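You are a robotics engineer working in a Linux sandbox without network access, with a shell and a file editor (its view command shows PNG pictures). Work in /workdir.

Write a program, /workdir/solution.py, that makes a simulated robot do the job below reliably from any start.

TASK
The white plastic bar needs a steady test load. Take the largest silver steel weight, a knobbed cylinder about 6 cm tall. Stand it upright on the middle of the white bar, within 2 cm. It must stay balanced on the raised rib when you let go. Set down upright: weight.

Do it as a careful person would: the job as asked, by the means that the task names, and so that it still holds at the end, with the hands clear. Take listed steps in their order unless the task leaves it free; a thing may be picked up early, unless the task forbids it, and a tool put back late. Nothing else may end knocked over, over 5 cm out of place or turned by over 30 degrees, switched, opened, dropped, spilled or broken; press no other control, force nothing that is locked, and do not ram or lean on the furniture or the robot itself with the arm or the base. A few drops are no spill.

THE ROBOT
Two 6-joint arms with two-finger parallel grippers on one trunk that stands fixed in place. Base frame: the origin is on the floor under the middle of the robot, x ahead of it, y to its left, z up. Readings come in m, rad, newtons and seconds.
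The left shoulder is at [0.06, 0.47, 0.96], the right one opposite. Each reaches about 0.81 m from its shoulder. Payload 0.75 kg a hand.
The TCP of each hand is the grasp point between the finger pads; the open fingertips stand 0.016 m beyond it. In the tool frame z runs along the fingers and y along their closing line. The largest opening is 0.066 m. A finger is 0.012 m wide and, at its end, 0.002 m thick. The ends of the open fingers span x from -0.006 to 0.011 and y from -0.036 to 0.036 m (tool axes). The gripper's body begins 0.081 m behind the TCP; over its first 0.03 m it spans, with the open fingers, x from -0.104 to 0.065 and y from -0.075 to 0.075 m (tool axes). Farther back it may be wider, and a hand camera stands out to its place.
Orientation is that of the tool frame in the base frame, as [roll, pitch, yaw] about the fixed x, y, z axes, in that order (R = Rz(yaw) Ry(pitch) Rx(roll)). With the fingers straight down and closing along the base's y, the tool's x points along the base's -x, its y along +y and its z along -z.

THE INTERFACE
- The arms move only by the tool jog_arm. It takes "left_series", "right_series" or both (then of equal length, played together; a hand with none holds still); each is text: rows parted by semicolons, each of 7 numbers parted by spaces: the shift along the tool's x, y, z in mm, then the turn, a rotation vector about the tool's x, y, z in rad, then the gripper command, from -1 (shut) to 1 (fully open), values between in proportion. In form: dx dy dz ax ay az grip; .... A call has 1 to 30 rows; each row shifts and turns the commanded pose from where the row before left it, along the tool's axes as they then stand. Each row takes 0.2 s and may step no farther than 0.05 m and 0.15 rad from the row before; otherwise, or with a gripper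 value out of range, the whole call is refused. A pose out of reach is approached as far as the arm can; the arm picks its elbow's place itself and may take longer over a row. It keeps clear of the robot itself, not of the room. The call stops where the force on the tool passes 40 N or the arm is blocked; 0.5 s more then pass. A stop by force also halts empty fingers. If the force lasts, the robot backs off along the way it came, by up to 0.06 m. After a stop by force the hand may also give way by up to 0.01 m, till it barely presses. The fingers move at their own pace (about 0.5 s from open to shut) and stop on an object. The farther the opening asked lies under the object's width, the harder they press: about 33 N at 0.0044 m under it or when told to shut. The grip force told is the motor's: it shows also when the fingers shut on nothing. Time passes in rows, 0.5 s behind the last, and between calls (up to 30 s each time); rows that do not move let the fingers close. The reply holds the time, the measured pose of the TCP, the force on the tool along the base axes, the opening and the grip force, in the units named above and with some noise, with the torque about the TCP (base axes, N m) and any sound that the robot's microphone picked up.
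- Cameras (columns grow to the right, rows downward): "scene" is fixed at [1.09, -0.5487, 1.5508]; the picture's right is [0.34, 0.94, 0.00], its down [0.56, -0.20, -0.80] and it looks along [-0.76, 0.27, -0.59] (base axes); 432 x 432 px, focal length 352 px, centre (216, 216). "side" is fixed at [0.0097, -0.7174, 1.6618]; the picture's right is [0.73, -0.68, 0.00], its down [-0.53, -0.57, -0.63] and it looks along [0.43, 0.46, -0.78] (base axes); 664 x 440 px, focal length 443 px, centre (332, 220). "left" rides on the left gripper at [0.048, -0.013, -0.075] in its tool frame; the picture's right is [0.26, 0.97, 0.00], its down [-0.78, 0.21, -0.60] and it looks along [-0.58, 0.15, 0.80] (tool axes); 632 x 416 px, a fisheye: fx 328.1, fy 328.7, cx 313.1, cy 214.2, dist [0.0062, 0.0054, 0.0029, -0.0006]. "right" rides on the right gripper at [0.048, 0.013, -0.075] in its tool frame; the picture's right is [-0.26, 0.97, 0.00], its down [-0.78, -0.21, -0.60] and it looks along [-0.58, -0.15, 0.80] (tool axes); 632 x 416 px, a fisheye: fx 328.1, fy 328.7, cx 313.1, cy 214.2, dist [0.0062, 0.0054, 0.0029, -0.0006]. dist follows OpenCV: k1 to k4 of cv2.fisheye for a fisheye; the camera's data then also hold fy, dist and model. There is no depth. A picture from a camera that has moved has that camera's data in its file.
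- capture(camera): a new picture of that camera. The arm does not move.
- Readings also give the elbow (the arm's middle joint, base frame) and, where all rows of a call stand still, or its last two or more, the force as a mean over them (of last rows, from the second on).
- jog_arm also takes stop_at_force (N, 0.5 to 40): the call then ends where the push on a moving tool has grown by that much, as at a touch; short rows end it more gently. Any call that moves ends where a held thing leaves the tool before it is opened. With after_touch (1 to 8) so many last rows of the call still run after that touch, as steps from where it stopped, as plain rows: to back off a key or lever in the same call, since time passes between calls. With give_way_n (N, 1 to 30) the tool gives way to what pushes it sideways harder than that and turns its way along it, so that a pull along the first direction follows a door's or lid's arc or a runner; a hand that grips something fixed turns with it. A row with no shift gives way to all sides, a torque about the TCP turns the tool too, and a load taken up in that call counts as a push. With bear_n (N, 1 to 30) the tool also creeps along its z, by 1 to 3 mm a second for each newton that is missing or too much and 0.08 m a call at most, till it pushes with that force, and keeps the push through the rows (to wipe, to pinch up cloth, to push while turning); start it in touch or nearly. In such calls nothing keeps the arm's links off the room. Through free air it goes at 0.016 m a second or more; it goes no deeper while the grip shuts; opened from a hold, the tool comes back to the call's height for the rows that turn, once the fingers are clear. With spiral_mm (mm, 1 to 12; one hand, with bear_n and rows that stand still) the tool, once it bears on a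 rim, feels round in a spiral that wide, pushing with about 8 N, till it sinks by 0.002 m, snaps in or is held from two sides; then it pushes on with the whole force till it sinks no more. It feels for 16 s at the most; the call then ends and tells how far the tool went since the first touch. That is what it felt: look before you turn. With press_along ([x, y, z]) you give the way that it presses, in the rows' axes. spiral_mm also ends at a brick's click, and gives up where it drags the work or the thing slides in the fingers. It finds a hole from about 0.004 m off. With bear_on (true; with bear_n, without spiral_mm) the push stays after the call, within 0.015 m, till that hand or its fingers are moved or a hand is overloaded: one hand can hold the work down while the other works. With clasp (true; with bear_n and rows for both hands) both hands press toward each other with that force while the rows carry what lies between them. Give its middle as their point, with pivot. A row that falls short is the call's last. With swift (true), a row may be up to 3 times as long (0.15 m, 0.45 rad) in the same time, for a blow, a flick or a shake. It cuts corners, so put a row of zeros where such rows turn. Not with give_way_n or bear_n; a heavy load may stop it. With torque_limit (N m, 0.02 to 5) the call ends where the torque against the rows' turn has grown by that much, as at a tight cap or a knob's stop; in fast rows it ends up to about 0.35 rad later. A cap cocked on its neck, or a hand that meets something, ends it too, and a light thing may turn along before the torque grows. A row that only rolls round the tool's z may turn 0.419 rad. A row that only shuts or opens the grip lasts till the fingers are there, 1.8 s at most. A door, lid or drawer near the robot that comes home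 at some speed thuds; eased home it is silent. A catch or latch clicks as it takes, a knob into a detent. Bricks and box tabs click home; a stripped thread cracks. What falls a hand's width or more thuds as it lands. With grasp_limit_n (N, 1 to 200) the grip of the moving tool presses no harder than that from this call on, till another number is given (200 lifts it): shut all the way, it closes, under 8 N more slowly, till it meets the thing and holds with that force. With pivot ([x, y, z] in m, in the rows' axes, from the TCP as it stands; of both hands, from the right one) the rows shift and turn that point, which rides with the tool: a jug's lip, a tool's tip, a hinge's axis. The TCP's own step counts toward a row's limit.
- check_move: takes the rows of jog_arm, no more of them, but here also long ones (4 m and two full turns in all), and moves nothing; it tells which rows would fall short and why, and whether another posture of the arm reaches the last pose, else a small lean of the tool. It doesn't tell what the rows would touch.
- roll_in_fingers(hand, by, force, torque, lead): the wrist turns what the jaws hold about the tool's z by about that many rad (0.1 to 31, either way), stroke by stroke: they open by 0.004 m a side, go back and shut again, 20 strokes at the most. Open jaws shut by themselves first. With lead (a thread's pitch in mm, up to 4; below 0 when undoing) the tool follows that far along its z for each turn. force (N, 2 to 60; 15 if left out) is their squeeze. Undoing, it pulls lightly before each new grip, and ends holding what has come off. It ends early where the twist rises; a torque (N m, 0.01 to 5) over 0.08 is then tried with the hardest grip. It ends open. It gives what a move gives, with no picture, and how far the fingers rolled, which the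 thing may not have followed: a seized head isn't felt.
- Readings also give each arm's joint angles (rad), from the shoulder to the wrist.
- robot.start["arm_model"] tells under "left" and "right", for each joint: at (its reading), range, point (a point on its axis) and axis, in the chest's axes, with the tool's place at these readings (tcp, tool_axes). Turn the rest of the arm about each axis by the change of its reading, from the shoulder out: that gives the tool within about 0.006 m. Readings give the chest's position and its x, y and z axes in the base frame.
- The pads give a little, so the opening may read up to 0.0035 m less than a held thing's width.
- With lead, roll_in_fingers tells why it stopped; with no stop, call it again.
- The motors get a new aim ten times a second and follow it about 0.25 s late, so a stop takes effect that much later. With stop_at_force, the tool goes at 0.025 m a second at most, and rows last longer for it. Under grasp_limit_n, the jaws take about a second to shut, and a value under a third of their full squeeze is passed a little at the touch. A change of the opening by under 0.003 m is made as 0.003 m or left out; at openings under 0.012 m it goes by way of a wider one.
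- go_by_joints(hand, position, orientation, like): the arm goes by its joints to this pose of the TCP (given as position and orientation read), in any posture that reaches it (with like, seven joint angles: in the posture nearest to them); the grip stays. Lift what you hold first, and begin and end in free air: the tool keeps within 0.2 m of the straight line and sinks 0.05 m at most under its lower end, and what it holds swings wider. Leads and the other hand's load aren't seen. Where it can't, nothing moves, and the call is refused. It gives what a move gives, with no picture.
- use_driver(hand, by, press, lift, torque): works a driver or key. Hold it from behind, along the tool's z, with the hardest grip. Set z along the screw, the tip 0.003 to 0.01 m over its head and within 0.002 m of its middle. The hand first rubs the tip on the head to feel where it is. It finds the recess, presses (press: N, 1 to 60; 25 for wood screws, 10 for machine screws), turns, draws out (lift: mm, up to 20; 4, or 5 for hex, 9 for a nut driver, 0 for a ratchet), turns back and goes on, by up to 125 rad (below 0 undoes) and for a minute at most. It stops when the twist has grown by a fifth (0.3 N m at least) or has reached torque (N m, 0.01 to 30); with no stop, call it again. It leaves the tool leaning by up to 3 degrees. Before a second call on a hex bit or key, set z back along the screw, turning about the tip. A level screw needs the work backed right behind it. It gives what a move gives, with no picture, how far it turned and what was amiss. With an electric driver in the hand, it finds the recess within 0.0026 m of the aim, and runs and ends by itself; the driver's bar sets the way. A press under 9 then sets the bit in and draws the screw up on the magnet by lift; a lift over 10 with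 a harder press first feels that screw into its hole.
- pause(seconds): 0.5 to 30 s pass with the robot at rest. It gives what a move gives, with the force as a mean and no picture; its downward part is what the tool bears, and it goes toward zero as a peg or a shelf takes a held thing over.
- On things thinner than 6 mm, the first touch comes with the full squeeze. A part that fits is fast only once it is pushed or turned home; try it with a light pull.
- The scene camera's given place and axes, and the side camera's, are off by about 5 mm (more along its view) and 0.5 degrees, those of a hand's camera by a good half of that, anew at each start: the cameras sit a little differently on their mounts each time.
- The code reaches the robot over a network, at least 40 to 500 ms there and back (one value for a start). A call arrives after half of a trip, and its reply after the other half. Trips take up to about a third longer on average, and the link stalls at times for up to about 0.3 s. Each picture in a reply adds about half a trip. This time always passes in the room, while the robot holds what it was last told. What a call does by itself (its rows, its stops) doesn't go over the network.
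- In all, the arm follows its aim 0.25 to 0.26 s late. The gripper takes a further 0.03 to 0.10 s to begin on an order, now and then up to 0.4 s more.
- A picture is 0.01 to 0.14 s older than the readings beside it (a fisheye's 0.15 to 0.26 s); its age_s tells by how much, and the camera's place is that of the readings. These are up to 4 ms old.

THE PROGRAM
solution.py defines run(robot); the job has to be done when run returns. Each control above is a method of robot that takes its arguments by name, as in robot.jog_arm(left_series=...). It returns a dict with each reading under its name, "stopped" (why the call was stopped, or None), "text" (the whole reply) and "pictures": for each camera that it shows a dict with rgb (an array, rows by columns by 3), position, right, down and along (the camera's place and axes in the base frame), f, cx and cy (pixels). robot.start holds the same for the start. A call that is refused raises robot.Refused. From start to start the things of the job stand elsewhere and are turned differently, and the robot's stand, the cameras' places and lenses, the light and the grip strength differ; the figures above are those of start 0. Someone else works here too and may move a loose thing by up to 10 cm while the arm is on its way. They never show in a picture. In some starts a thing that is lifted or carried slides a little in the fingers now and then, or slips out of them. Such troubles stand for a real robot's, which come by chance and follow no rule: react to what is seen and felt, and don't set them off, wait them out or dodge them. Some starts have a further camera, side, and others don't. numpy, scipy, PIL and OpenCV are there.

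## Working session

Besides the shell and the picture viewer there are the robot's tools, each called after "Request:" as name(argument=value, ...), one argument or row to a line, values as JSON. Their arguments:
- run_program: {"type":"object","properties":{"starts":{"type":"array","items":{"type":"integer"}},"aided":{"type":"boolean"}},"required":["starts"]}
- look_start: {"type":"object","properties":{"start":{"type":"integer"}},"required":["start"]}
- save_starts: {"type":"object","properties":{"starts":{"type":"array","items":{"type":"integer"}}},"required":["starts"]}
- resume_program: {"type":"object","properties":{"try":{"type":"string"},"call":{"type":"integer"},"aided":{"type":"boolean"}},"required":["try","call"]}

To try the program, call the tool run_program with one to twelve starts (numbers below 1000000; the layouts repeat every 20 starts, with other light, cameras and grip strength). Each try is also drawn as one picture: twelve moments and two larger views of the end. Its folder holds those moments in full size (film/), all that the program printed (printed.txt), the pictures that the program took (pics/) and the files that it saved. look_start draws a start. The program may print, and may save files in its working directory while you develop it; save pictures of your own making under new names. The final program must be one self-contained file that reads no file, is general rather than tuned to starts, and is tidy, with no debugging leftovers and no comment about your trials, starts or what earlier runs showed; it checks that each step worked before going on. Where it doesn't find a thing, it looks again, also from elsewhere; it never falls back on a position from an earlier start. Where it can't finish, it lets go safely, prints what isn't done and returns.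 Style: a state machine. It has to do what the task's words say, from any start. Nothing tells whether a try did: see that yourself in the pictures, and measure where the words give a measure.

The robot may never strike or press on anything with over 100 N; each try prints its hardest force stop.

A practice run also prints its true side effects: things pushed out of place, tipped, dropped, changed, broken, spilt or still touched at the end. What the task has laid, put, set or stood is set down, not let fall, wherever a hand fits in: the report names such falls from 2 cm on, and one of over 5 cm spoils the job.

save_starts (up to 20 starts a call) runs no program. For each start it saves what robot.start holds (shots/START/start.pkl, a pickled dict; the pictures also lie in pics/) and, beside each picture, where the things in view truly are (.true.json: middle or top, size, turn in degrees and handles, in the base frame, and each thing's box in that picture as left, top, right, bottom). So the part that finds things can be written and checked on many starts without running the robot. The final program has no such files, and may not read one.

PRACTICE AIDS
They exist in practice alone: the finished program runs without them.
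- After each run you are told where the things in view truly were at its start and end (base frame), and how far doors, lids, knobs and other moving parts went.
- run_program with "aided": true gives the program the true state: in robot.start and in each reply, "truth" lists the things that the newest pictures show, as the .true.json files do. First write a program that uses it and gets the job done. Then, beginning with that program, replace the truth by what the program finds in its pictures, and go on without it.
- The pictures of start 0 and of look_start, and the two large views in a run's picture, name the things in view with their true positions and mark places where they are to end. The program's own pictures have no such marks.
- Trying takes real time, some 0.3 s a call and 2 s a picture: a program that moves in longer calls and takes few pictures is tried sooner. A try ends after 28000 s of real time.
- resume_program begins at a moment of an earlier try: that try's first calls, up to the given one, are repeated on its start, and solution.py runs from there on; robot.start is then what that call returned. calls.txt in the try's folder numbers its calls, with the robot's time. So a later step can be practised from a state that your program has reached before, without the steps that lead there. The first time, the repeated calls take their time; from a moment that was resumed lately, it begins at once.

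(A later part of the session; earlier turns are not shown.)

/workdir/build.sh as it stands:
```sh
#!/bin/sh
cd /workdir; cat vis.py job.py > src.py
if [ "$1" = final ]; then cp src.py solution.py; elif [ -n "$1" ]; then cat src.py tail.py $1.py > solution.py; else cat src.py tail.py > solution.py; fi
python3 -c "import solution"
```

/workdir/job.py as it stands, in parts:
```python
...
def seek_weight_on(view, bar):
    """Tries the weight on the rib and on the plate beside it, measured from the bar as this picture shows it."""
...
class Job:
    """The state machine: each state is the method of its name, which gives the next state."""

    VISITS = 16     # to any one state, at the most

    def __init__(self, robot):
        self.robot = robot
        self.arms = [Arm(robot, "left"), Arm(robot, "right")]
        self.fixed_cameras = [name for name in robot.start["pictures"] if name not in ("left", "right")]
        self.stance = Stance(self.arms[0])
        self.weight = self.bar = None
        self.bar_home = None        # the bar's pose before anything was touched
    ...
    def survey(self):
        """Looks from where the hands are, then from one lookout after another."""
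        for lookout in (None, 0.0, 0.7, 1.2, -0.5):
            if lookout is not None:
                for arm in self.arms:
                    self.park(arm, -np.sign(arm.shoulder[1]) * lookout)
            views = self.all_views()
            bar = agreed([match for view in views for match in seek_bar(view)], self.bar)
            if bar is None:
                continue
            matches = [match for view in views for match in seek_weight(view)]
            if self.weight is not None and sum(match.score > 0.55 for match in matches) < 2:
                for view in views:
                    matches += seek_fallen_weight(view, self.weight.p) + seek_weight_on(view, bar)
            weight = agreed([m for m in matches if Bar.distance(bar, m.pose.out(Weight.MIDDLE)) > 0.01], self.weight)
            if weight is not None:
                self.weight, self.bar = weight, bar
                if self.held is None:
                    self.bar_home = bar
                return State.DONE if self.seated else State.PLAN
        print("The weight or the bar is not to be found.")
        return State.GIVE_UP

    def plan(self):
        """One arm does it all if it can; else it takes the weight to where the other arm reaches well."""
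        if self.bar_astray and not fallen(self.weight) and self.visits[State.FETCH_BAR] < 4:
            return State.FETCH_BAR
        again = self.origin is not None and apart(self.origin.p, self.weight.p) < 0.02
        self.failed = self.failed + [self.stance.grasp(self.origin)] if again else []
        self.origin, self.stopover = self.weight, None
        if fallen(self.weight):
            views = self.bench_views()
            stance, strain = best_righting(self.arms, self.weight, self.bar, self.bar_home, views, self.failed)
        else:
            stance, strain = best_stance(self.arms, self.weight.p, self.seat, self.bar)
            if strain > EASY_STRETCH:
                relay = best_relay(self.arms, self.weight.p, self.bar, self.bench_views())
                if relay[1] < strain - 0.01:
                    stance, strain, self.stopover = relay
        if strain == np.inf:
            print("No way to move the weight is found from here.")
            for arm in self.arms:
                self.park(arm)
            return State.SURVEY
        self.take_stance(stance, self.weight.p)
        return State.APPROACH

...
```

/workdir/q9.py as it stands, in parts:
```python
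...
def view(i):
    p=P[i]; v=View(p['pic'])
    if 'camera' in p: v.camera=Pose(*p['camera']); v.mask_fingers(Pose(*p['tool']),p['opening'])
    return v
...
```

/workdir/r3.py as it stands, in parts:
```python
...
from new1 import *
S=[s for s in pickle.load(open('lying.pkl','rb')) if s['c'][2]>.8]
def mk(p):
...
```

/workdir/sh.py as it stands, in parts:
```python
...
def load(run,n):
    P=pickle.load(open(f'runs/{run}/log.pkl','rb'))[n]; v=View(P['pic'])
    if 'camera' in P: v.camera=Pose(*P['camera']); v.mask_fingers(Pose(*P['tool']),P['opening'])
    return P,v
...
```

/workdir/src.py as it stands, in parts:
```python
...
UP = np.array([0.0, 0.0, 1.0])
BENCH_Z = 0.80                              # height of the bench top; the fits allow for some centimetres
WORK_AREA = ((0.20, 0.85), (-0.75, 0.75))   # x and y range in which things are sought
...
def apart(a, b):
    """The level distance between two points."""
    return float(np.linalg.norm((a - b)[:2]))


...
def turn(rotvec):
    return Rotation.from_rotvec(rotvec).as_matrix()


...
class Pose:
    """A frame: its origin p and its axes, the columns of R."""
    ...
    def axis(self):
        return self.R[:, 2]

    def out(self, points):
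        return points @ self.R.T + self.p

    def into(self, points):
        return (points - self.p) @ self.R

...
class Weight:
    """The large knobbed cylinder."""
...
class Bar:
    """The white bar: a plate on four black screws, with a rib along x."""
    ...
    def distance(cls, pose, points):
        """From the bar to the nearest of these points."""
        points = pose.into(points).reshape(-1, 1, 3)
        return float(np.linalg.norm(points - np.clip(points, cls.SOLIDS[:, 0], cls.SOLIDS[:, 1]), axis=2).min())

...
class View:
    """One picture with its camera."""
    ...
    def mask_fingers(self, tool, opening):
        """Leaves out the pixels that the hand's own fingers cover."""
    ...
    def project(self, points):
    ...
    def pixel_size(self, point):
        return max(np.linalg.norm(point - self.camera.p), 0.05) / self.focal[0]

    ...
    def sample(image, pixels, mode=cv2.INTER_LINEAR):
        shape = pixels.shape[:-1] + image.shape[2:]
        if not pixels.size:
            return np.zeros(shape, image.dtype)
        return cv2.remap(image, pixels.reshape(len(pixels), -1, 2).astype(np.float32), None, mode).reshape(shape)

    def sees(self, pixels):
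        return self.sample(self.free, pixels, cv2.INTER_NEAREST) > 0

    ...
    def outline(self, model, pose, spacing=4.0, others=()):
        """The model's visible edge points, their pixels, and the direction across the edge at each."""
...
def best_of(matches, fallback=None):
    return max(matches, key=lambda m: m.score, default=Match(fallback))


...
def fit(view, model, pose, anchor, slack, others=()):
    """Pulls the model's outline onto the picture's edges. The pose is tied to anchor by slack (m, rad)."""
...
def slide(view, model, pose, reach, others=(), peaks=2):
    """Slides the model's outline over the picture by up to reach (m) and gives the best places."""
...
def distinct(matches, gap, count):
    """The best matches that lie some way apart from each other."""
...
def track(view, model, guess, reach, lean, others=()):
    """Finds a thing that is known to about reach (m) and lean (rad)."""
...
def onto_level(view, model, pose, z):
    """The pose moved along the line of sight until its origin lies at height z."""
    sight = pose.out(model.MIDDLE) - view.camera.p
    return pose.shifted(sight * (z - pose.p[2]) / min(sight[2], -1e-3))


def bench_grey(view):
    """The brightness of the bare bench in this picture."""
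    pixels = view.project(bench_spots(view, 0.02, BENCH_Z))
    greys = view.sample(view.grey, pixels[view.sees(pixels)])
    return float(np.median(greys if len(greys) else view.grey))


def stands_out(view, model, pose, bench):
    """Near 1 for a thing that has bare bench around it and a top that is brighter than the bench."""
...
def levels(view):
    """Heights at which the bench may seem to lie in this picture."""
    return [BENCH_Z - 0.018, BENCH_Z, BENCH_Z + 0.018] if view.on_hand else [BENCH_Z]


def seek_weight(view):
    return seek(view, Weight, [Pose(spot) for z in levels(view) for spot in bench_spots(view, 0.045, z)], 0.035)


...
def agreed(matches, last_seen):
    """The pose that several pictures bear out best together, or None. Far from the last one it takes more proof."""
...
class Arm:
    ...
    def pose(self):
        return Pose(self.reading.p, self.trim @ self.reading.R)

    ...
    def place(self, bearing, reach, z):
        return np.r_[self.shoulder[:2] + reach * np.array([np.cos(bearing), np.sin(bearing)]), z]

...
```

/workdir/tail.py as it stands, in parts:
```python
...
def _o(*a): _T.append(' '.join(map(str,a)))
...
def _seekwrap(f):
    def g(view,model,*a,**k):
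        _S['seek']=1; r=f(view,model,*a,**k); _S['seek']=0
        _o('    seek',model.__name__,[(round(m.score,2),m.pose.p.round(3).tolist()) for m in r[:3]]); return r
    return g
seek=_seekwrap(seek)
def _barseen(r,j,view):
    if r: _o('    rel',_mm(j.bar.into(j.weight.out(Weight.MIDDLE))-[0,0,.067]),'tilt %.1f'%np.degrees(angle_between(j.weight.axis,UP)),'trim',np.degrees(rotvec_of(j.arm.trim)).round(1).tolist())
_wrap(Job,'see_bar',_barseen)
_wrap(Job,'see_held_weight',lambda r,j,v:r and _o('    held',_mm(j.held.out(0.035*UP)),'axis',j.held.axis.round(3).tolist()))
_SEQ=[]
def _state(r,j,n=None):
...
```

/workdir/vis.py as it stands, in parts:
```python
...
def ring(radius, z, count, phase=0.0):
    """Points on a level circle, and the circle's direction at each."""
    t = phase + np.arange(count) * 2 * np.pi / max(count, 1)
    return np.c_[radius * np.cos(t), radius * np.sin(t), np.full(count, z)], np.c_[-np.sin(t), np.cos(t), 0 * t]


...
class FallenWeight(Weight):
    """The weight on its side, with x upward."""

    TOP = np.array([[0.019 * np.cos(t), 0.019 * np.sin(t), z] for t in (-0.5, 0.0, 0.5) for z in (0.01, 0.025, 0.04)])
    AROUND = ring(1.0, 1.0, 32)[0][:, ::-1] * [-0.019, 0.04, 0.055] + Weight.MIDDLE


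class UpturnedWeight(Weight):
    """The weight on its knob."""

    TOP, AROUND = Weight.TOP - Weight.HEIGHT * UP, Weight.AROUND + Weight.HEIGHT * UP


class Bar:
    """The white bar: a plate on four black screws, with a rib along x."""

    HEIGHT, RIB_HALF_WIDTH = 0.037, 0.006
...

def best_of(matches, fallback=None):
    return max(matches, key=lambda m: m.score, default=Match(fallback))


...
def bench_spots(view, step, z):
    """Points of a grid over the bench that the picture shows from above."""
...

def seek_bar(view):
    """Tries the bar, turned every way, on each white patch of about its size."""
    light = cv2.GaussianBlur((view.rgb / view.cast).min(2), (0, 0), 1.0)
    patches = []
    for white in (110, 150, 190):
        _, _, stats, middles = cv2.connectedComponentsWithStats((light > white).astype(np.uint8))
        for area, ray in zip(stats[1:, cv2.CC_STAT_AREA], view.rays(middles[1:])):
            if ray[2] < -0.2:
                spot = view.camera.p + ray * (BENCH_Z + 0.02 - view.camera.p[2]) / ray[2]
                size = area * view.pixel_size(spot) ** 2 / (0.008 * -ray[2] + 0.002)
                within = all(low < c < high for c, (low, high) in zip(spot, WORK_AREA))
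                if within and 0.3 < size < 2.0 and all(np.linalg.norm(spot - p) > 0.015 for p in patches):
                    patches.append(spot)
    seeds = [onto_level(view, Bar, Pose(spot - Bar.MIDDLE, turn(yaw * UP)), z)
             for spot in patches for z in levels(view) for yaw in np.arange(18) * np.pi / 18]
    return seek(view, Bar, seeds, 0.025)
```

```bash
cd /workdir && export OMP_NUM_THREADS=1; cat > new1.py <<'E'
from src import *
def pale_spots(view, near, count=8):
    """The middles of small pale things on the bench around this place."""
    steps = np.arange(-0.26, 0.26, 0.004)
    grid = np.stack(np.meshgrid(near[0] + steps, near[1] + steps, BENCH_Z + 0.025), -1)[:, :, 0]
    pixels = view.project(grid)
    light = view.sample((view.rgb / view.cast).min(2).astype(np.float32), pixels) / bench_grey(view)
    light = np.clip(light * view.sees(pixels), 1.0, 2.0)
    pale = cv2.GaussianBlur(light, (0, 0), 3) - cv2.GaussianBlur(light, (0, 0), 9)
    peaks = (pale >= cv2.dilate(pale, np.ones((9, 9)))) & (pale > 0.15) & (grid[..., 0] > WORK_AREA[0][0])
    return grid[peaks][np.argsort(-pale[peaks])[:count]]

def seek_fallen_weight(view, near):
    turns = [turn(yaw * UP) @ turn([0.0, -np.pi / 2, 0.0]) for yaw in np.arange(24) * np.pi / 12]
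    bench=bench_grey(view); slack=(0.015,0.1) if view.on_hand else (0.005,0.06)
    found=[]
    for spot in pale_spots(view, near):
        for R in turns:
            seeds=[onto_level(view, Weight, Pose(spot - R @ Weight.MIDDLE, R), z + Weight.RADIUS) for z in levels(view)]
            rough=best_of(m for seed in seeds for m in slide(view, FallenWeight, seed, 0.018))
            if rough.pose is None: continue
            m=fit(view,FallenWeight,rough.pose,rough.pose,slack)
            m.score*=stands_out(view,FallenWeight,m.pose,bench); found.append(m)
    found=[track(view,FallenWeight,m.pose,0.012 if view.on_hand else 0.005,0.1 if view.on_hand else 0.05) for m in distinct(found,0.02,6)]
    for m in found: m.score*=stands_out(view,FallenWeight,m.pose,bench); m.doubt=slack[0]
    return distinct([m for m in found if m.seen>.5],0.03,10)
E
timeout 575 python3 r2.py new1 "[0,3,6,9,10,12,14,15,16,17,20,21,22,23,24,26,27,31,32,33,34,35,36,38,41,42,43]"
```

```text
0 015_start7 15  0.62/0.43 0.63/0.52 0.00/0.14 0.68/0.53 -> 3 mm 2 deg  12s
3 015_start7 73  0.00/0.29 0.00/0.52 0.00/0.00 0.59/0.48 -> 2 mm 1 deg  9s
6 015_start7 162  0.62/0.42 0.60/0.41 0.00/0.00 0.61/0.00 -> 1 mm 2 deg  10s
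9 016_start5 12  0.61/0.46 0.00/0.44 0.00/0.00 0.62/0.42 -> 4 mm 4 deg  11s
10 016_start5 30  0.52/0.43 0.00/0.46 0.00/0.00 0.67/0.39 -> 1 mm 4 deg  10s
12 026_start2 82  0.00/0.39 0.66/0.42 0.52/0.49 0.00/0.37 -> 3 mm 0 deg  12s
14 026_start7 30  0.60/0.46 0.56/0.45 0.53/0.49 0.00/0.24 -> 2 mm 3 deg  12s
15 026_start7 48  0.61/0.46 0.55/0.44 0.55/0.47 0.00/0.26 -> 2 mm 3 deg  12s
16 026_start7 65  0.62/0.48 0.59/0.44 0.49/0.47 0.00/0.23 -> 3 mm 0 deg  12s
17 026_start7 69  0.62/0.49 0.57/0.45 0.54/0.51 0.00/0.21 -> 3 mm 0 deg  10s
20 030_start3 22  0.00/0.00 0.59/0.52 0.00/0.50 0.00/0.00 -> 9 mm 4 deg  11s
21 030_start3 30  0.00/0.00 0.59/0.52 0.51/0.51 0.00/0.39 -> 7 mm 4 deg  12s
22 030_start3 34  0.00/0.00 0.60/0.52 0.55/0.52 0.59/0.46 -> 6 mm 5 deg  14s
23 031_start10 29  0.66/0.49 0.65/0.55 0.56/0.49 0.00/0.22 -> 6 mm 1 deg  13s
24 031_start10 69  0.62/0.37 0.63/0.50 0.44/0.43 0.00/0.21 -> 7 mm 1 deg  13s
26 031_start12 39  0.62/0.37 0.59/0.46 0.57/0.49 0.00/0.23 -> 4 mm 2 deg  12s
27 031_start12 48  0.62/0.39 0.56/0.47 0.56/0.51 0.00/0.22 -> 4 mm 2 deg  11s
31 033_start11 31  0.51/0.49 0.56/0.48 0.59/0.44 0.00/0.24 -> 8 mm 7 deg  10s
32 033_start11 67  0.00/0.00 0.00/0.49 0.00/0.40 0.00/0.00 -> 999 mm 999 deg BAD 8s
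33 033_start11 71  0.00/0.00 0.00/0.48 0.49/0.33 0.00/0.00 -> 41 mm 6 deg BAD 8s
34 033_start11 80  0.57/0.49 0.00/0.45 0.53/0.41 0.00/0.00 -> 20 mm 6 deg  8s
35 033_start11 89  0.57/0.51 0.00/0.00 0.51/0.42 0.00/0.00 -> 20 mm 7 deg  9s
36 033_start11 97  0.57/0.46 0.00/0.00 0.56/0.50 0.00/0.00 -> 43 mm 6 deg BAD 8s
38 033_start13 31  0.55/0.53 0.54/0.49 0.57/0.43 0.00/0.24 -> 4 mm 4 deg  10s
41 033_start2 71  0.00/0.47 0.00/0.24 0.42/0.38 0.00/0.00 -> 999 mm 999 deg BAD 9s
42 033_start2 75  0.00/0.46 0.00/0.24 0.61/0.48 0.00/0.00 -> 8 mm 1 deg  9s
43 033_start2 90  0.00/0.48 0.00/0.24 0.51/0.34 0.00/0.00 -> 13 mm 2 deg  9s
23 27 good views 58
```

```bash
cd /workdir && export OMP_NUM_THREADS=1; cat > r4.py <<'E'
import pickle,sys,numpy as np
from new1 import *
S=[s for s in pickle.load(open('lying.pkl','rb')) if s['c'][2]>.8]
def mk(p):
    v=View(p['pic'])
    if 'camera' in p: v.camera=Pose(*p['camera']); v.mask_fingers(Pose(*p['tool']),p['opening'])
    return v
R=[]
for k,s in enumerate(S):
    bar=Pose([*s['bar'][0][:2],.8],turn(np.radians(s['bar'][1])*UP))
    for n,p in enumerate(s['pics']):
        v=mk(p)
        for m in seek_fallen_weight(v,s['c']+[.03,-.04,0]):
            if m.score>.4 and Bar.distance(bar,m.pose.out(Weight.MIDDLE))>.01: R.append((k,n,m.score,apart(m.pose.out(Weight.MIDDLE),s['c']),v.on_hand,m.pose.p,m.pose.R))
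pickle.dump(R,open('r4.pkl','wb'))
F=sorted([r for r in R if r[3]>(.08 if r[4] else .04)],key=lambda r:-r[2]); T=[]
for k,n,sc,d,h,p,Rm in F[:24]:
    v=mk(S[k]['pics'][n]); _,pp,_=v.outline(Weight,Pose(p,Rm),2.); z=60*v.pixel_size(p)/0.038*1.3
    im=np.pad(cv2.resize(np.clip(v.rgb*1.3,0,255).astype(np.uint8),None,fx=z,fy=z,interpolation=cv2.INTER_CUBIC),((200,200),(200,200),(0,0)))
    for x,y in (pp+.5)*z+200: cv2.circle(im,(int(x),int(y)),1,(0,255,0),-1)
    x,y=(pp.mean(0)*z+200).astype(int); c=im[y-100:y+100,x-100:x+100].copy(); cv2.putText(c,'%d/%d %.2f %dmm'%(k,n,sc,d*1000),(2,14),0,.5,(255,255,0)); T.append(c)
while len(T)<24: T.append(T[0]*0)
cv2.imwrite('v/r4.png',np.vstack([np.hstack(T[i:i+6]) for i in range(0,24,6)])[...,::-1])
E
timeout 578 python3 r4.py
```

```text
(no output)
```

View /workdir/v/r4.png

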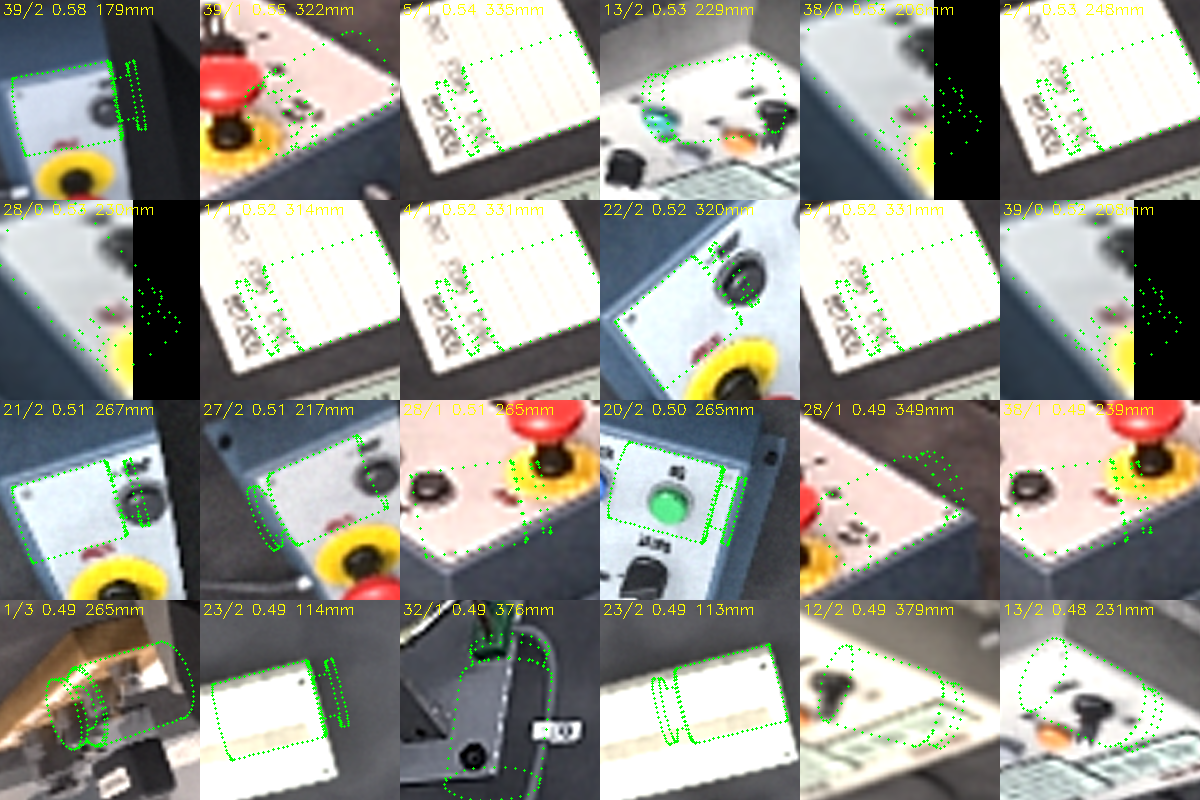

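```bash
cd /workdir && export OMP_NUM_THREADS=1; cat > r5.py <<'E'
import pickle,sys,numpy as np
from new1 import *
S=[s for s in pickle.load(open('lying.pkl','rb')) if s['c'][2]>.8]
for s in S:
    if s['run']=='033_start11' and s['c'][0]<.38: s['axis']=np.array([-.99,.14,0])
    if s['run']=='031_start10': s['axis']=np.array([.95,-.3,0])
def mk(p):
    v=View(p['pic'])
    if 'camera' in p: v.camera=Pose(*p['camera']); v.mask_fingers(Pose(*p['tool']),p['opening'])
    return v
def streaks(view,pose):
    eye=pose.into(view.camera.p); t=np.arctan2(eye[1],eye[0])+np.linspace(-0.9,0.9,15)
    pts=np.stack([np.c_[.019*np.cos(t),.019*np.sin(t),0*t+z] for z in np.linspace(.007,.041,7)])
    g=np.log(view.sample(view.grey,view.project(pose.out(pts)))+10)
    return g.mean(0).var()/(g.var()+0.003)
R=pickle.load(open('r4.pkl','rb')); V={}; T=[];F=[];W=[]
for k,n,sc,d,h,p,Rm in R:
    v=V.get((k,n)) or V.setdefault((k,n),mk(S[k]['pics'][n])); pose=Pose(p,Rm); f=streaks(v,pose)
    y=np.radians(S[k]['yaw']+90); a=abs(pose.axis@[np.cos(y),np.sin(y),0])
    (F if d>(.08 if h else .04) else T if a>.9 and sc>.5 else W).append((round(float(f),2),round(sc,2),k,n))
for nm,L in (('true',T),('wrong turn',W),('false',F)): print(nm,len(L),np.percentile([x[0] for x in L],[0,5,10,25,50,75,90,95,100]).round(2))
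print(sorted(T)[:12]); print(sorted(F,key=lambda x:-x[1]*min(1,.5+x[0]*.8))[:14])
E
python3 r5.py
```

```text
true 112 [0.24 0.7  0.8  0.91 0.96 0.98 0.98 0.98 0.99]
wrong turn 75 [0.01 0.24 0.37 0.71 0.88 0.97 0.98 0.98 0.99]
false 181 [0.01 0.02 0.06 0.14 0.25 0.43 0.61 0.72 0.86]
[(0.24, 0.59, 31, 2), (0.33, 0.55, 15, 2), (0.38, 0.53, 14, 2), (0.62, 0.59, 3, 3), (0.69, 0.57, 26, 2), (0.69, 0.6, 6, 1), (0.7, 0.51, 27, 2), (0.74, 0.62, 6, 0), (0.75, 0.56, 27, 2), (0.76, 0.5, 27, 2), (0.78, 0.53, 0, 3), (0.8, 0.57, 38, 2)]
[(0.71, 0.49, 23, 2), (0.7, 0.49, 23, 2), (0.86, 0.47, 11, 2), (0.79, 0.46, 22, 3), (0.61, 0.46, 10, 1), (0.77, 0.45, 7, 3), (0.78, 0.45, 34, 1), (0.8, 0.45, 44, 2), (0.62, 0.45, 10, 1), (0.42, 0.53, 28, 0), (0.42, 0.53, 38, 0), (0.86, 0.44, 43, 0), (0.72, 0.44, 44, 2), (0.42, 0.52, 39, 0)]
```

```bash
cd /workdir && export OMP_NUM_THREADS=1; python3 - <<'E'
s=open('vis.py').read()
def rep(a,b):
    global s
    assert s.count(a)==1,(s.count(a),a)
    s=s.replace(a,b)
rep('''    AROUND = ring(1.0, 1.0, 32)[0][:, ::-1] * [-0.019, 0.04, 0.055] + Weight.MIDDLE
''','''    AROUND = ring(1.0, 1.0, 32)[0][:, ::-1] * [-0.019, 0.04, 0.055] + Weight.MIDDLE

    @classmethod
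    def colour_match(cls, view, pose, others):
        """Its outline is faint, so it must also show the streaks of light that run along a polished cylinder."""
        eye = pose.into(view.camera.p)
        arc = ring(cls.RADIUS, 0.0, 52, np.arctan2(eye[1], eye[0]) - 0.85)[0][:15]
        skin = arc + np.linspace(0.007, 0.041, 7)[:, None, None] * UP
        light = np.log(view.sample(view.grey, view.project(pose.out(skin))) + 10)
        streaks = light.mean(0).var() / (light.var() + 0.003)
        return super().colour_match(view, pose, others) * float(min(0.45 + 0.6 * streaks, 1.0))
''')
a=s.index("def seek_fallen_weight(")
b=s.index("def seek_bar(")
s=s[:a]+'''def pale_spots(view, near, count=8):
    """The middles of the palest small things on the bench around this place."""
    steps = np.arange(-0.26, 0.26, 0.004)
    grid = np.concatenate(np.meshgrid(near[0] + steps, near[1] + steps, BENCH_Z + 0.025), axis=2)
    pixels = view.project(grid)
    light = view.sample((view.rgb / view.cast).min(2), pixels) * view.sees(pixels) / bench_grey(view)
    light = np.clip(light, 1.0, 2.0)
    pale = cv2.GaussianBlur(light, (0, 0), 3) - cv2.GaussianBlur(light, (0, 0), 9)
    peaks = (pale >= cv2.dilate(pale, np.ones((9, 9)))) & (pale > 0.15) & (grid[..., 0] > WORK_AREA[0][0])
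    return grid[peaks][np.argsort(-pale[peaks])[:count]]


def seek_fallen_weight(view, near):
    """Tries the weight on its side, turned every way, around the place where it was last seen."""
    bench, slack = bench_grey(view), (0.015, 0.1) if view.on_hand else (0.005, 0.05)

    def rated(match):
        match.score *= stands_out(view, FallenWeight, match.pose, bench)
        match.doubt = slack[0]
        return match

    fits = []
    for spot, yaw in itertools.product(pale_spots(view, near), np.arange(24) * np.pi / 12):
        lying = Pose(spot, turn(yaw * UP) @ turn([0.0, -np.pi / 2, 0.0])) @ Pose(-Weight.MIDDLE)
        seeds = [onto_level(view, Weight, lying, z + Weight.RADIUS) for z in levels(view)]
        rough = best_of((match for seed in seeds for match in slide(view, FallenWeight, seed, 0.018)), lying).pose
        fits.append(rated(fit(view, FallenWeight, rough, rough, slack)))
    fits = [rated(track(view, FallenWeight, match.pose, *slack)) for match in distinct(fits, 0.02, 6)]
    return distinct([match for match in fits if match.seen > 0.5], 0.03, 6)


def seek_upturned_weight(view, near):
    spots = [spot for z in levels(view) for spot in bench_spots(view, 0.05, z) if apart(spot, near) < 0.25]
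    return seek(view, UpturnedWeight, [Pose(s + Weight.HEIGHT * UP, turn([np.pi, 0.0, 0.0])) for s in spots], 0.035)


'''+s[b:]
rep('''def best_of(matches, fallback=None):''','''def best_of(matches, fallback=None):''')
open('vis.py','w').write(s)
s=open('job.py').read()
rep('''                    matches += seek_fallen_weight(view, self.weight.p) + seek_weight_on(view, bar)
''','''                    matches += seek_fallen_weight(view, self.weight.p) + seek_upturned_weight(view, self.weight.p)
                    matches += seek_weight_on(view, bar)
''')
open('job.py','w').write(s)
t=open('tail.py').read()
t=t.replace("seek=_seekwrap(seek)\n","""seek=_seekwrap(seek)
_sfw=seek_fallen_weight
def seek_fallen_weight(view,near):
    _S['seek']=1; r=_sfw(view,near); _S['seek']=0
    _o('    seek FallenWeight',[(round(m.score,2),m.pose.out(Weight.MIDDLE).round(3).tolist()+[round(np.degrees(np.arctan2(m.pose.axis[1],m.pose.axis[0])))]) for m in r[:3]]); return r
""")
open('tail.py','w').write(t)
E
./build.sh; timeout 575 python3 r2.py src | cut -c1-100
```

```text
0 015_start7 15  0.61/0.43 0.63/0.52 0.00/0.16 0.68/0.48 -> 2 mm 2 deg  14s
1 015_start7 48  0.00/0.24 0.34/0.31 0.00/0.00 0.00/0.42 -> 999 mm 999 deg BAD 11s
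2 015_start7 54  0.00/0.22 0.62/0.42 0.00/0.00 0.59/0.37 -> 7 mm 5 deg  9s
3 015_start7 73  0.00/0.29 0.00/0.32 0.00/0.00 0.47/0.42 -> 999 mm 999 deg BAD 10s
4 015_start7 82  0.00/0.29 0.60/0.43 0.00/0.00 0.49/0.35 -> 7 mm 2 deg  10s
5 015_start7 101  0.00/0.29 0.59/0.41 0.00/0.00 0.62/0.40 -> 6 mm 1 deg  10s
6 015_start7 162  0.54/0.37 0.51/0.34 0.00/0.00 0.57/0.39 -> 1 mm 2 deg  12s
7 015_start7 172  0.67/0.48 0.59/0.43 0.00/0.00 0.54/0.37 -> 2 mm 2 deg  10s
8 016_start12 14  0.72/0.46 0.64/0.45 0.00/0.23 0.60/0.46 -> 4 mm 2 deg  13s
9 016_start5 12  0.61/0.45 0.32/0.36 0.00/0.30 0.62/0.46 -> 4 mm 4 deg  13s
10 016_start5 30  0.54/0.43 0.00/0.36 0.00/0.00 0.67/0.39 -> 1 mm 4 deg  11s
11 026_start0 41  0.57/0.42 0.57/0.42 0.48/0.46 0.00/0.27 -> 2 mm 2 deg  13s
12 026_start2 82  0.00/0.27 0.65/0.42 0.52/0.43 0.00/0.23 -> 3 mm 0 deg  14s
13 026_start4 43  0.63/0.41 0.64/0.53 0.60/0.45 0.53/0.51 -> 3 mm 1 deg  14s
14 026_start7 30  0.58/0.46 0.56/0.35 0.35/0.39 0.00/0.24 -> 1 mm 3 deg  13s
15 026_start7 48  0.60/0.46 0.55/0.37 0.33/0.34 0.00/0.26 -> 4 mm 3 deg  14s
16 026_start7 65  0.62/0.46 0.59/0.36 0.46/0.37 0.00/0.22 -> 3 mm 0 deg  14s
17 026_start7 69  0.62/0.47 0.57/0.36 0.53/0.49 0.00/0.21 -> 3 mm 0 deg  10s
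18 027_start3 80  0.00/0.36 0.58/0.43 0.54/0.37 0.00/0.00 -> 4 mm 4 deg  11s
19 030_start3 18  0.00/0.00 0.60/0.50 0.80/0.26 0.00/0.00 -> 7 mm 5 deg  12s
20 030_start3 22  0.00/0.35 0.59/0.52 0.00/0.28 0.00/0.00 -> 9 mm 4 deg  11s
21 030_start3 30  0.00/0.32 0.59/0.51 0.51/0.38 0.00/0.28 -> 7 mm 4 deg  14s
22 030_start3 34  0.00/0.36 0.58/0.51 0.55/0.44 0.58/0.43 -> 6 mm 4 deg  16s
23 031_start10 29  0.65/0.48 0.65/0.54 0.55/0.44 0.00/0.22 -> 7 mm 1 deg  14s
24 031_start10 69  0.62/0.37 0.63/0.49 0.44/0.41 0.00/0.21 -> 7 mm 1 deg  13s
25 031_start11 52  0.53/0.48 0.55/0.41 0.54/0.42 0.00/0.23 -> 10 mm 1 deg  12s
26 031_start12 39  0.62/0.35 0.58/0.34 0.48/0.40 0.00/0.23 -> 4 mm 2 deg  13s
27 031_start12 48  0.62/0.39 0.56/0.36 0.49/0.47 0.00/0.22 -> 4 mm 2 deg  13s
28 031_start13 33  0.45/0.43 0.62/0.54 0.42/0.38 0.00/0.24 -> 13 mm 2 deg  12s
29 031_start8 41  0.59/0.49 0.48/0.47 0.36/0.27 0.00/0.23 -> 3 mm 1 deg  13s
30 033_start10 60  0.00/0.23 0.61/0.42 0.68/0.40 0.00/0.00 -> 6 mm 2 deg  14s
31 033_start11 31  0.48/0.00 0.53/0.46 0.37/0.31 0.00/0.24 -> 6 mm 8 deg  12s
32 033_start11 67  0.00/0.00 0.00/0.37 0.32/0.38 0.00/0.00 -> 999 mm 999 deg BAD 9s
33 033_start11 71  0.00/0.34 0.00/0.36 0.50/0.29 0.00/0.00 -> 41 mm 6 deg BAD 9s
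34 033_start11 80  0.56/0.48 0.00/0.41 0.52/0.38 0.00/0.00 -> 20 mm 6 deg  9s
35 033_start11 89  0.57/0.50 0.00/0.28 0.49/0.36 0.00/0.00 -> 20 mm 6 deg  9s
36 033_start11 97  0.56/0.47 0.00/0.00 0.56/0.50 0.00/0.00 -> 43 mm 6 deg BAD 9s
37 033_start12 28  0.59/0.41 0.54/0.37 0.50/0.45 0.00/0.25 -> 6 mm 5 deg  13s
38 033_start13 31  0.56/0.49 0.54/0.44 0.53/0.40 0.00/0.24 -> 4 mm 5 deg  12s
39 033_start13 46  0.47/0.52 0.55/0.43 0.56/0.43 0.00/0.17 -> 7 mm 6 deg  12s
40 033_start2 53  0.00/0.54 0.61/0.35 0.51/0.43 0.00/0.23 -> 16 mm 2 deg  12s
41 033_start2 71  0.00/0.47 0.00/0.23 0.00/0.33 0.00/0.00 -> 999 mm 999 deg BAD 9s
42 033_start2 75  0.00/0.36 0.00/0.22 0.60/0.39 0.00/0.00 -> 8 mm 1 deg  10s
43 033_start2 90  0.00/0.46 0.00/0.23 0.51/0.31 0.00/0.00 -> 13 mm 2 deg  10s
44 033_start7 41  0.56/0.44 0.67/0.48 0.47/0.44 0.00/0.22 -> 2 mm 2 deg  12s
39 45 good views 98
```

```bash
cd /workdir && export OMP_NUM_THREADS=1; cat > r6.py <<'E'
import pickle,sys,numpy as np
import src_old
from src import *
S=[s for s in pickle.load(open('lying.pkl','rb')) if s['c'][2]>.8]
def mk(p,V=View):
    v=V(p['pic'])
    if 'camera' in p: v.camera=Pose(*p['camera']); v.mask_fingers(Pose(*p['tool']),p['opening'])
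    return v
T=[]
for k,n in ((1,1),(1,3),(3,1),(3,3),(41,0),(41,2),(32,2),(40,0)):
    s=S[k]; v=mk(s['pics'][n]); near=s['c']+[.03,-.04,0]
    m=best_of(seek_fallen_weight(v,near)); z=3
    im=np.pad(cv2.resize(np.clip(v.rgb*1.3,0,255).astype(np.uint8),None,fx=z,fy=z,interpolation=cv2.INTER_CUBIC),((300,300),(300,300),(0,0)))
    _,pp,_=v.outline(Weight,m.pose,2.)
    for x,y in (pp+.5)*z+300: cv2.circle(im,(int(x),int(y)),1,(0,255,0),-1)
    for x,y in (v.project(pale_spots(v,near))+.5)*z+300: cv2.circle(im,(int(x),int(y)),4,(255,0,0),-1)
    x,y=np.clip(v.project(s['c'])*z+300,200,np.array(im.shape[1::-1])-200).astype(int); c=im[y-190:y+190,x-190:x+190].copy(); cv2.putText(c,'%d/%d %.2f'%(k,n,m.score),(2,14),0,.5,(255,255,0)); T.append(c)
cv2.imwrite('v/r4.png',np.vstack([np.hstack(T[i:i+4]) for i in range(0,8,4)])[...,::-1])
E
python3 r6.py
```

```text
(no output)
```

View /workdir/v/r4.png

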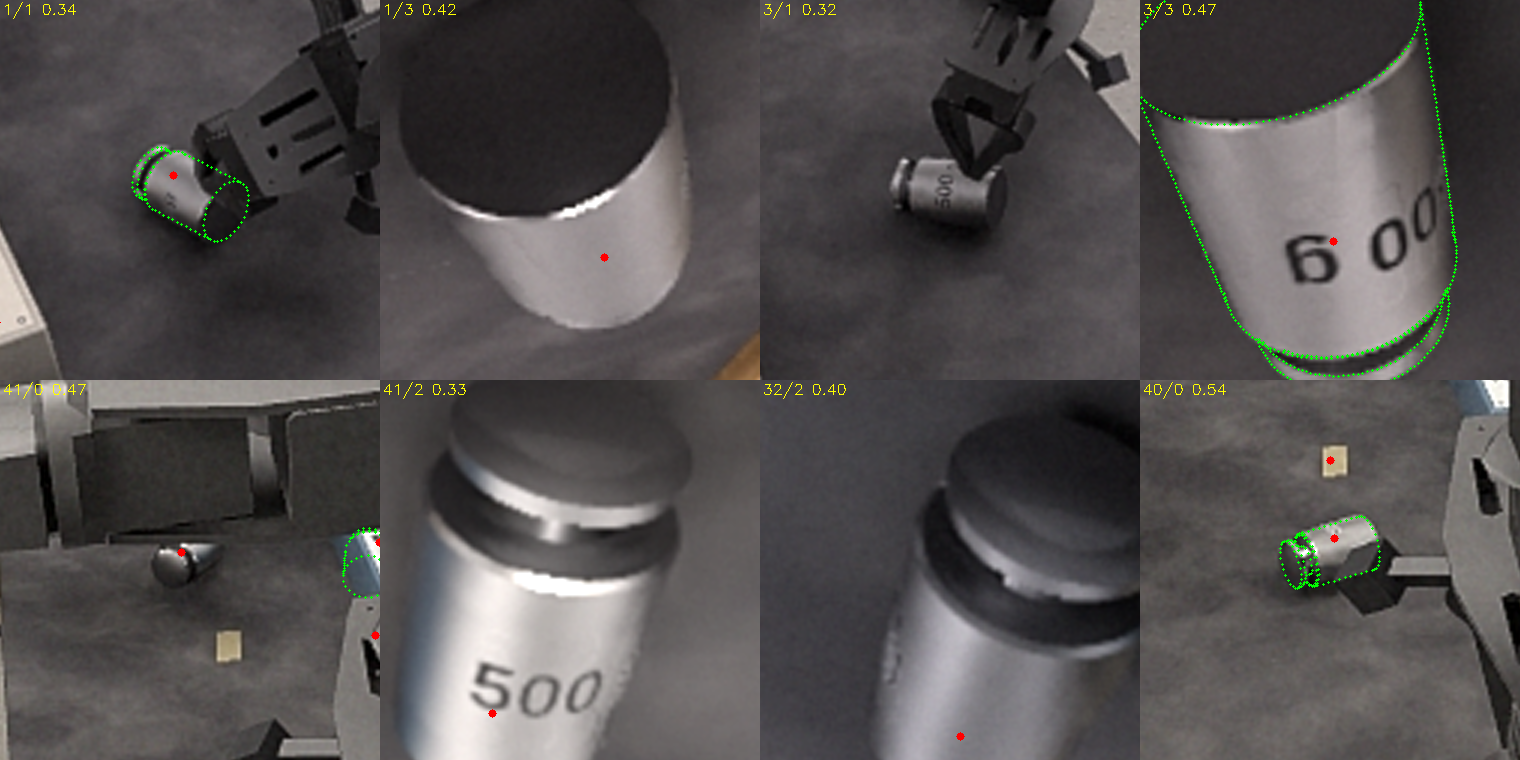

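```bash
cd /workdir && export OMP_NUM_THREADS=1; cat > r7.py <<'E'
import pickle,glob,numpy as np,re,sys,time
from src import *
def mk(p):
    v=View(p['pic'])
    if 'camera' in p: v.camera=Pose(*p['camera']); v.mask_fingers(Pose(*p['tool']),p['opening'])
    return v
n=0
for d in sorted(glob.glob('runs/0*'))[::-1]:
    try: P=pickle.load(open(d+'/log.pkl','rb')); L=open(d+'/out.txt').read().split('\n')
    except Exception: continue
    if not P or not isinstance(P,list) or not isinstance(P[0],dict): continue
    cur=None; C=[]
    for p in P:
        for t in p.get('truth') or []:
            if t['name']=='500 g test weight': cur=(np.array(t['centre']),t.get('tilt'))
        C.append(cur)
    # surveys after the first: a 'pic N right' line followed by 'seek Bar'
    for k,l in enumerate(L[:-1]):
        m=re.match(r'\s+pic (\d+) right',l)
        if not m or 'seek Bar' not in L[k+1]: continue
        j=int(m[1])
        if j<5 or C[j] is None or (C[j][1] and 60<C[j][1]<120): continue
        sc=[float(x) for l2 in L[k+1:k+9] if 'seek Weight' in l2 for x in re.findall(r'\((\d\.\d+),',l2)]
        if sum(x>.57 for x in sc)>=2: continue
        i=j-3 if P[j-3]['cam']=='scene' else j-2
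        views=[mk(p) for p in P[i:j+1]]; c=C[j][0]; last=Pose([c[0]+.03,c[1]-.04,.8])
        bar=agreed([m for v in views for m in seek_bar(v)],None)
        if bar is None: continue
        M=[m for v in views for m in seek_weight(v)]; U=best_of(M).score; F=[]
        for v in views: F+=seek_fallen_weight(v,last.p); M+=seek_upturned_weight(v,last.p)+seek_weight_on(v,bar)
        w=agreed([m for m in M+F if Bar.distance(bar,m.pose.out(Weight.MIDDLE))>.01],last)
        print(d[5:],i,c,C[j][1],'upright %.2f lying %.2f'%(U,best_of(F).score),None if w is None else ('%.0f mm'%(1000*np.linalg.norm(w.out(Weight.MIDDLE)-c)),w.axis[2].round(1)),flush=True)
E
timeout 575 python3 r7.py
```

```text
033_start2 118 [0.396 0.52  0.831] 0 upright 0.68 lying 0.41 ('5 mm', np.float64(1.0))
033_start13 113 [0.455 0.219 0.831] 0 upright 0.61 lying 0.41 ('7 mm', np.float64(1.0))
033_start10 41 [0.556 0.055 0.831] 180 upright 0.44 lying 0.40 ('9 mm', np.float64(-1.0))
031_start16 30 [0.447 0.087 0.868] 0 upright 0.56 lying 0.39 ('8 mm', np.float64(1.0))
027_start3 15 [0.353 0.068 0.831] 180 upright 0.51 lying 0.46 ('8 mm', np.float64(-1.0))
027_start3 29 [0.353 0.068 0.831] 180 upright 0.52 lying 0.46 ('8 mm', np.float64(-1.0))
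027_start3 44 [0.356 0.067 0.831] 180 upright 0.53 lying 0.45 ('7 mm', np.float64(-1.0))
027_start3 60 [0.36  0.067 0.831] 180 upright 0.53 lying 0.46 ('7 mm', np.float64(-1.0))
026_start5 44 [0.42  0.021 0.849] 0 upright 0.41 lying 0.41 ('10 mm', np.float64(1.0))
026_start5 48 [0.42  0.021 0.849] 0 upright 0.43 lying 0.41 ('7 mm', np.float64(1.0))
026_start5 52 [0.42  0.021 0.849] 0 upright 0.45 lying 0.42 ('8 mm', np.float64(1.0))
026_start5 56 [0.42  0.021 0.849] 0 upright 0.49 lying 0.41 ('8 mm', np.float64(1.0))
026_start5 60 [0.42  0.021 0.849] 0 upright 0.44 lying 0.41 ('8 mm', np.float64(1.0))
026_start3 30 [0.35  0.068 0.831] 180 upright 0.53 lying 0.44 ('8 mm', np.float64(-1.0))
```

```bash
cd /workdir && export OMP_NUM_THREADS=1; sed -i 's/    VISITS = 16     #/    VISITS = 20     #/; s/print("No way to move the weight is found from here.")/print("No way to move the weight shows from here; looking again.")/' job.py && cp job.py job_v8.py && cp vis.py vis_v6.py && ./build.sh drop
```

```text
(no output)
```

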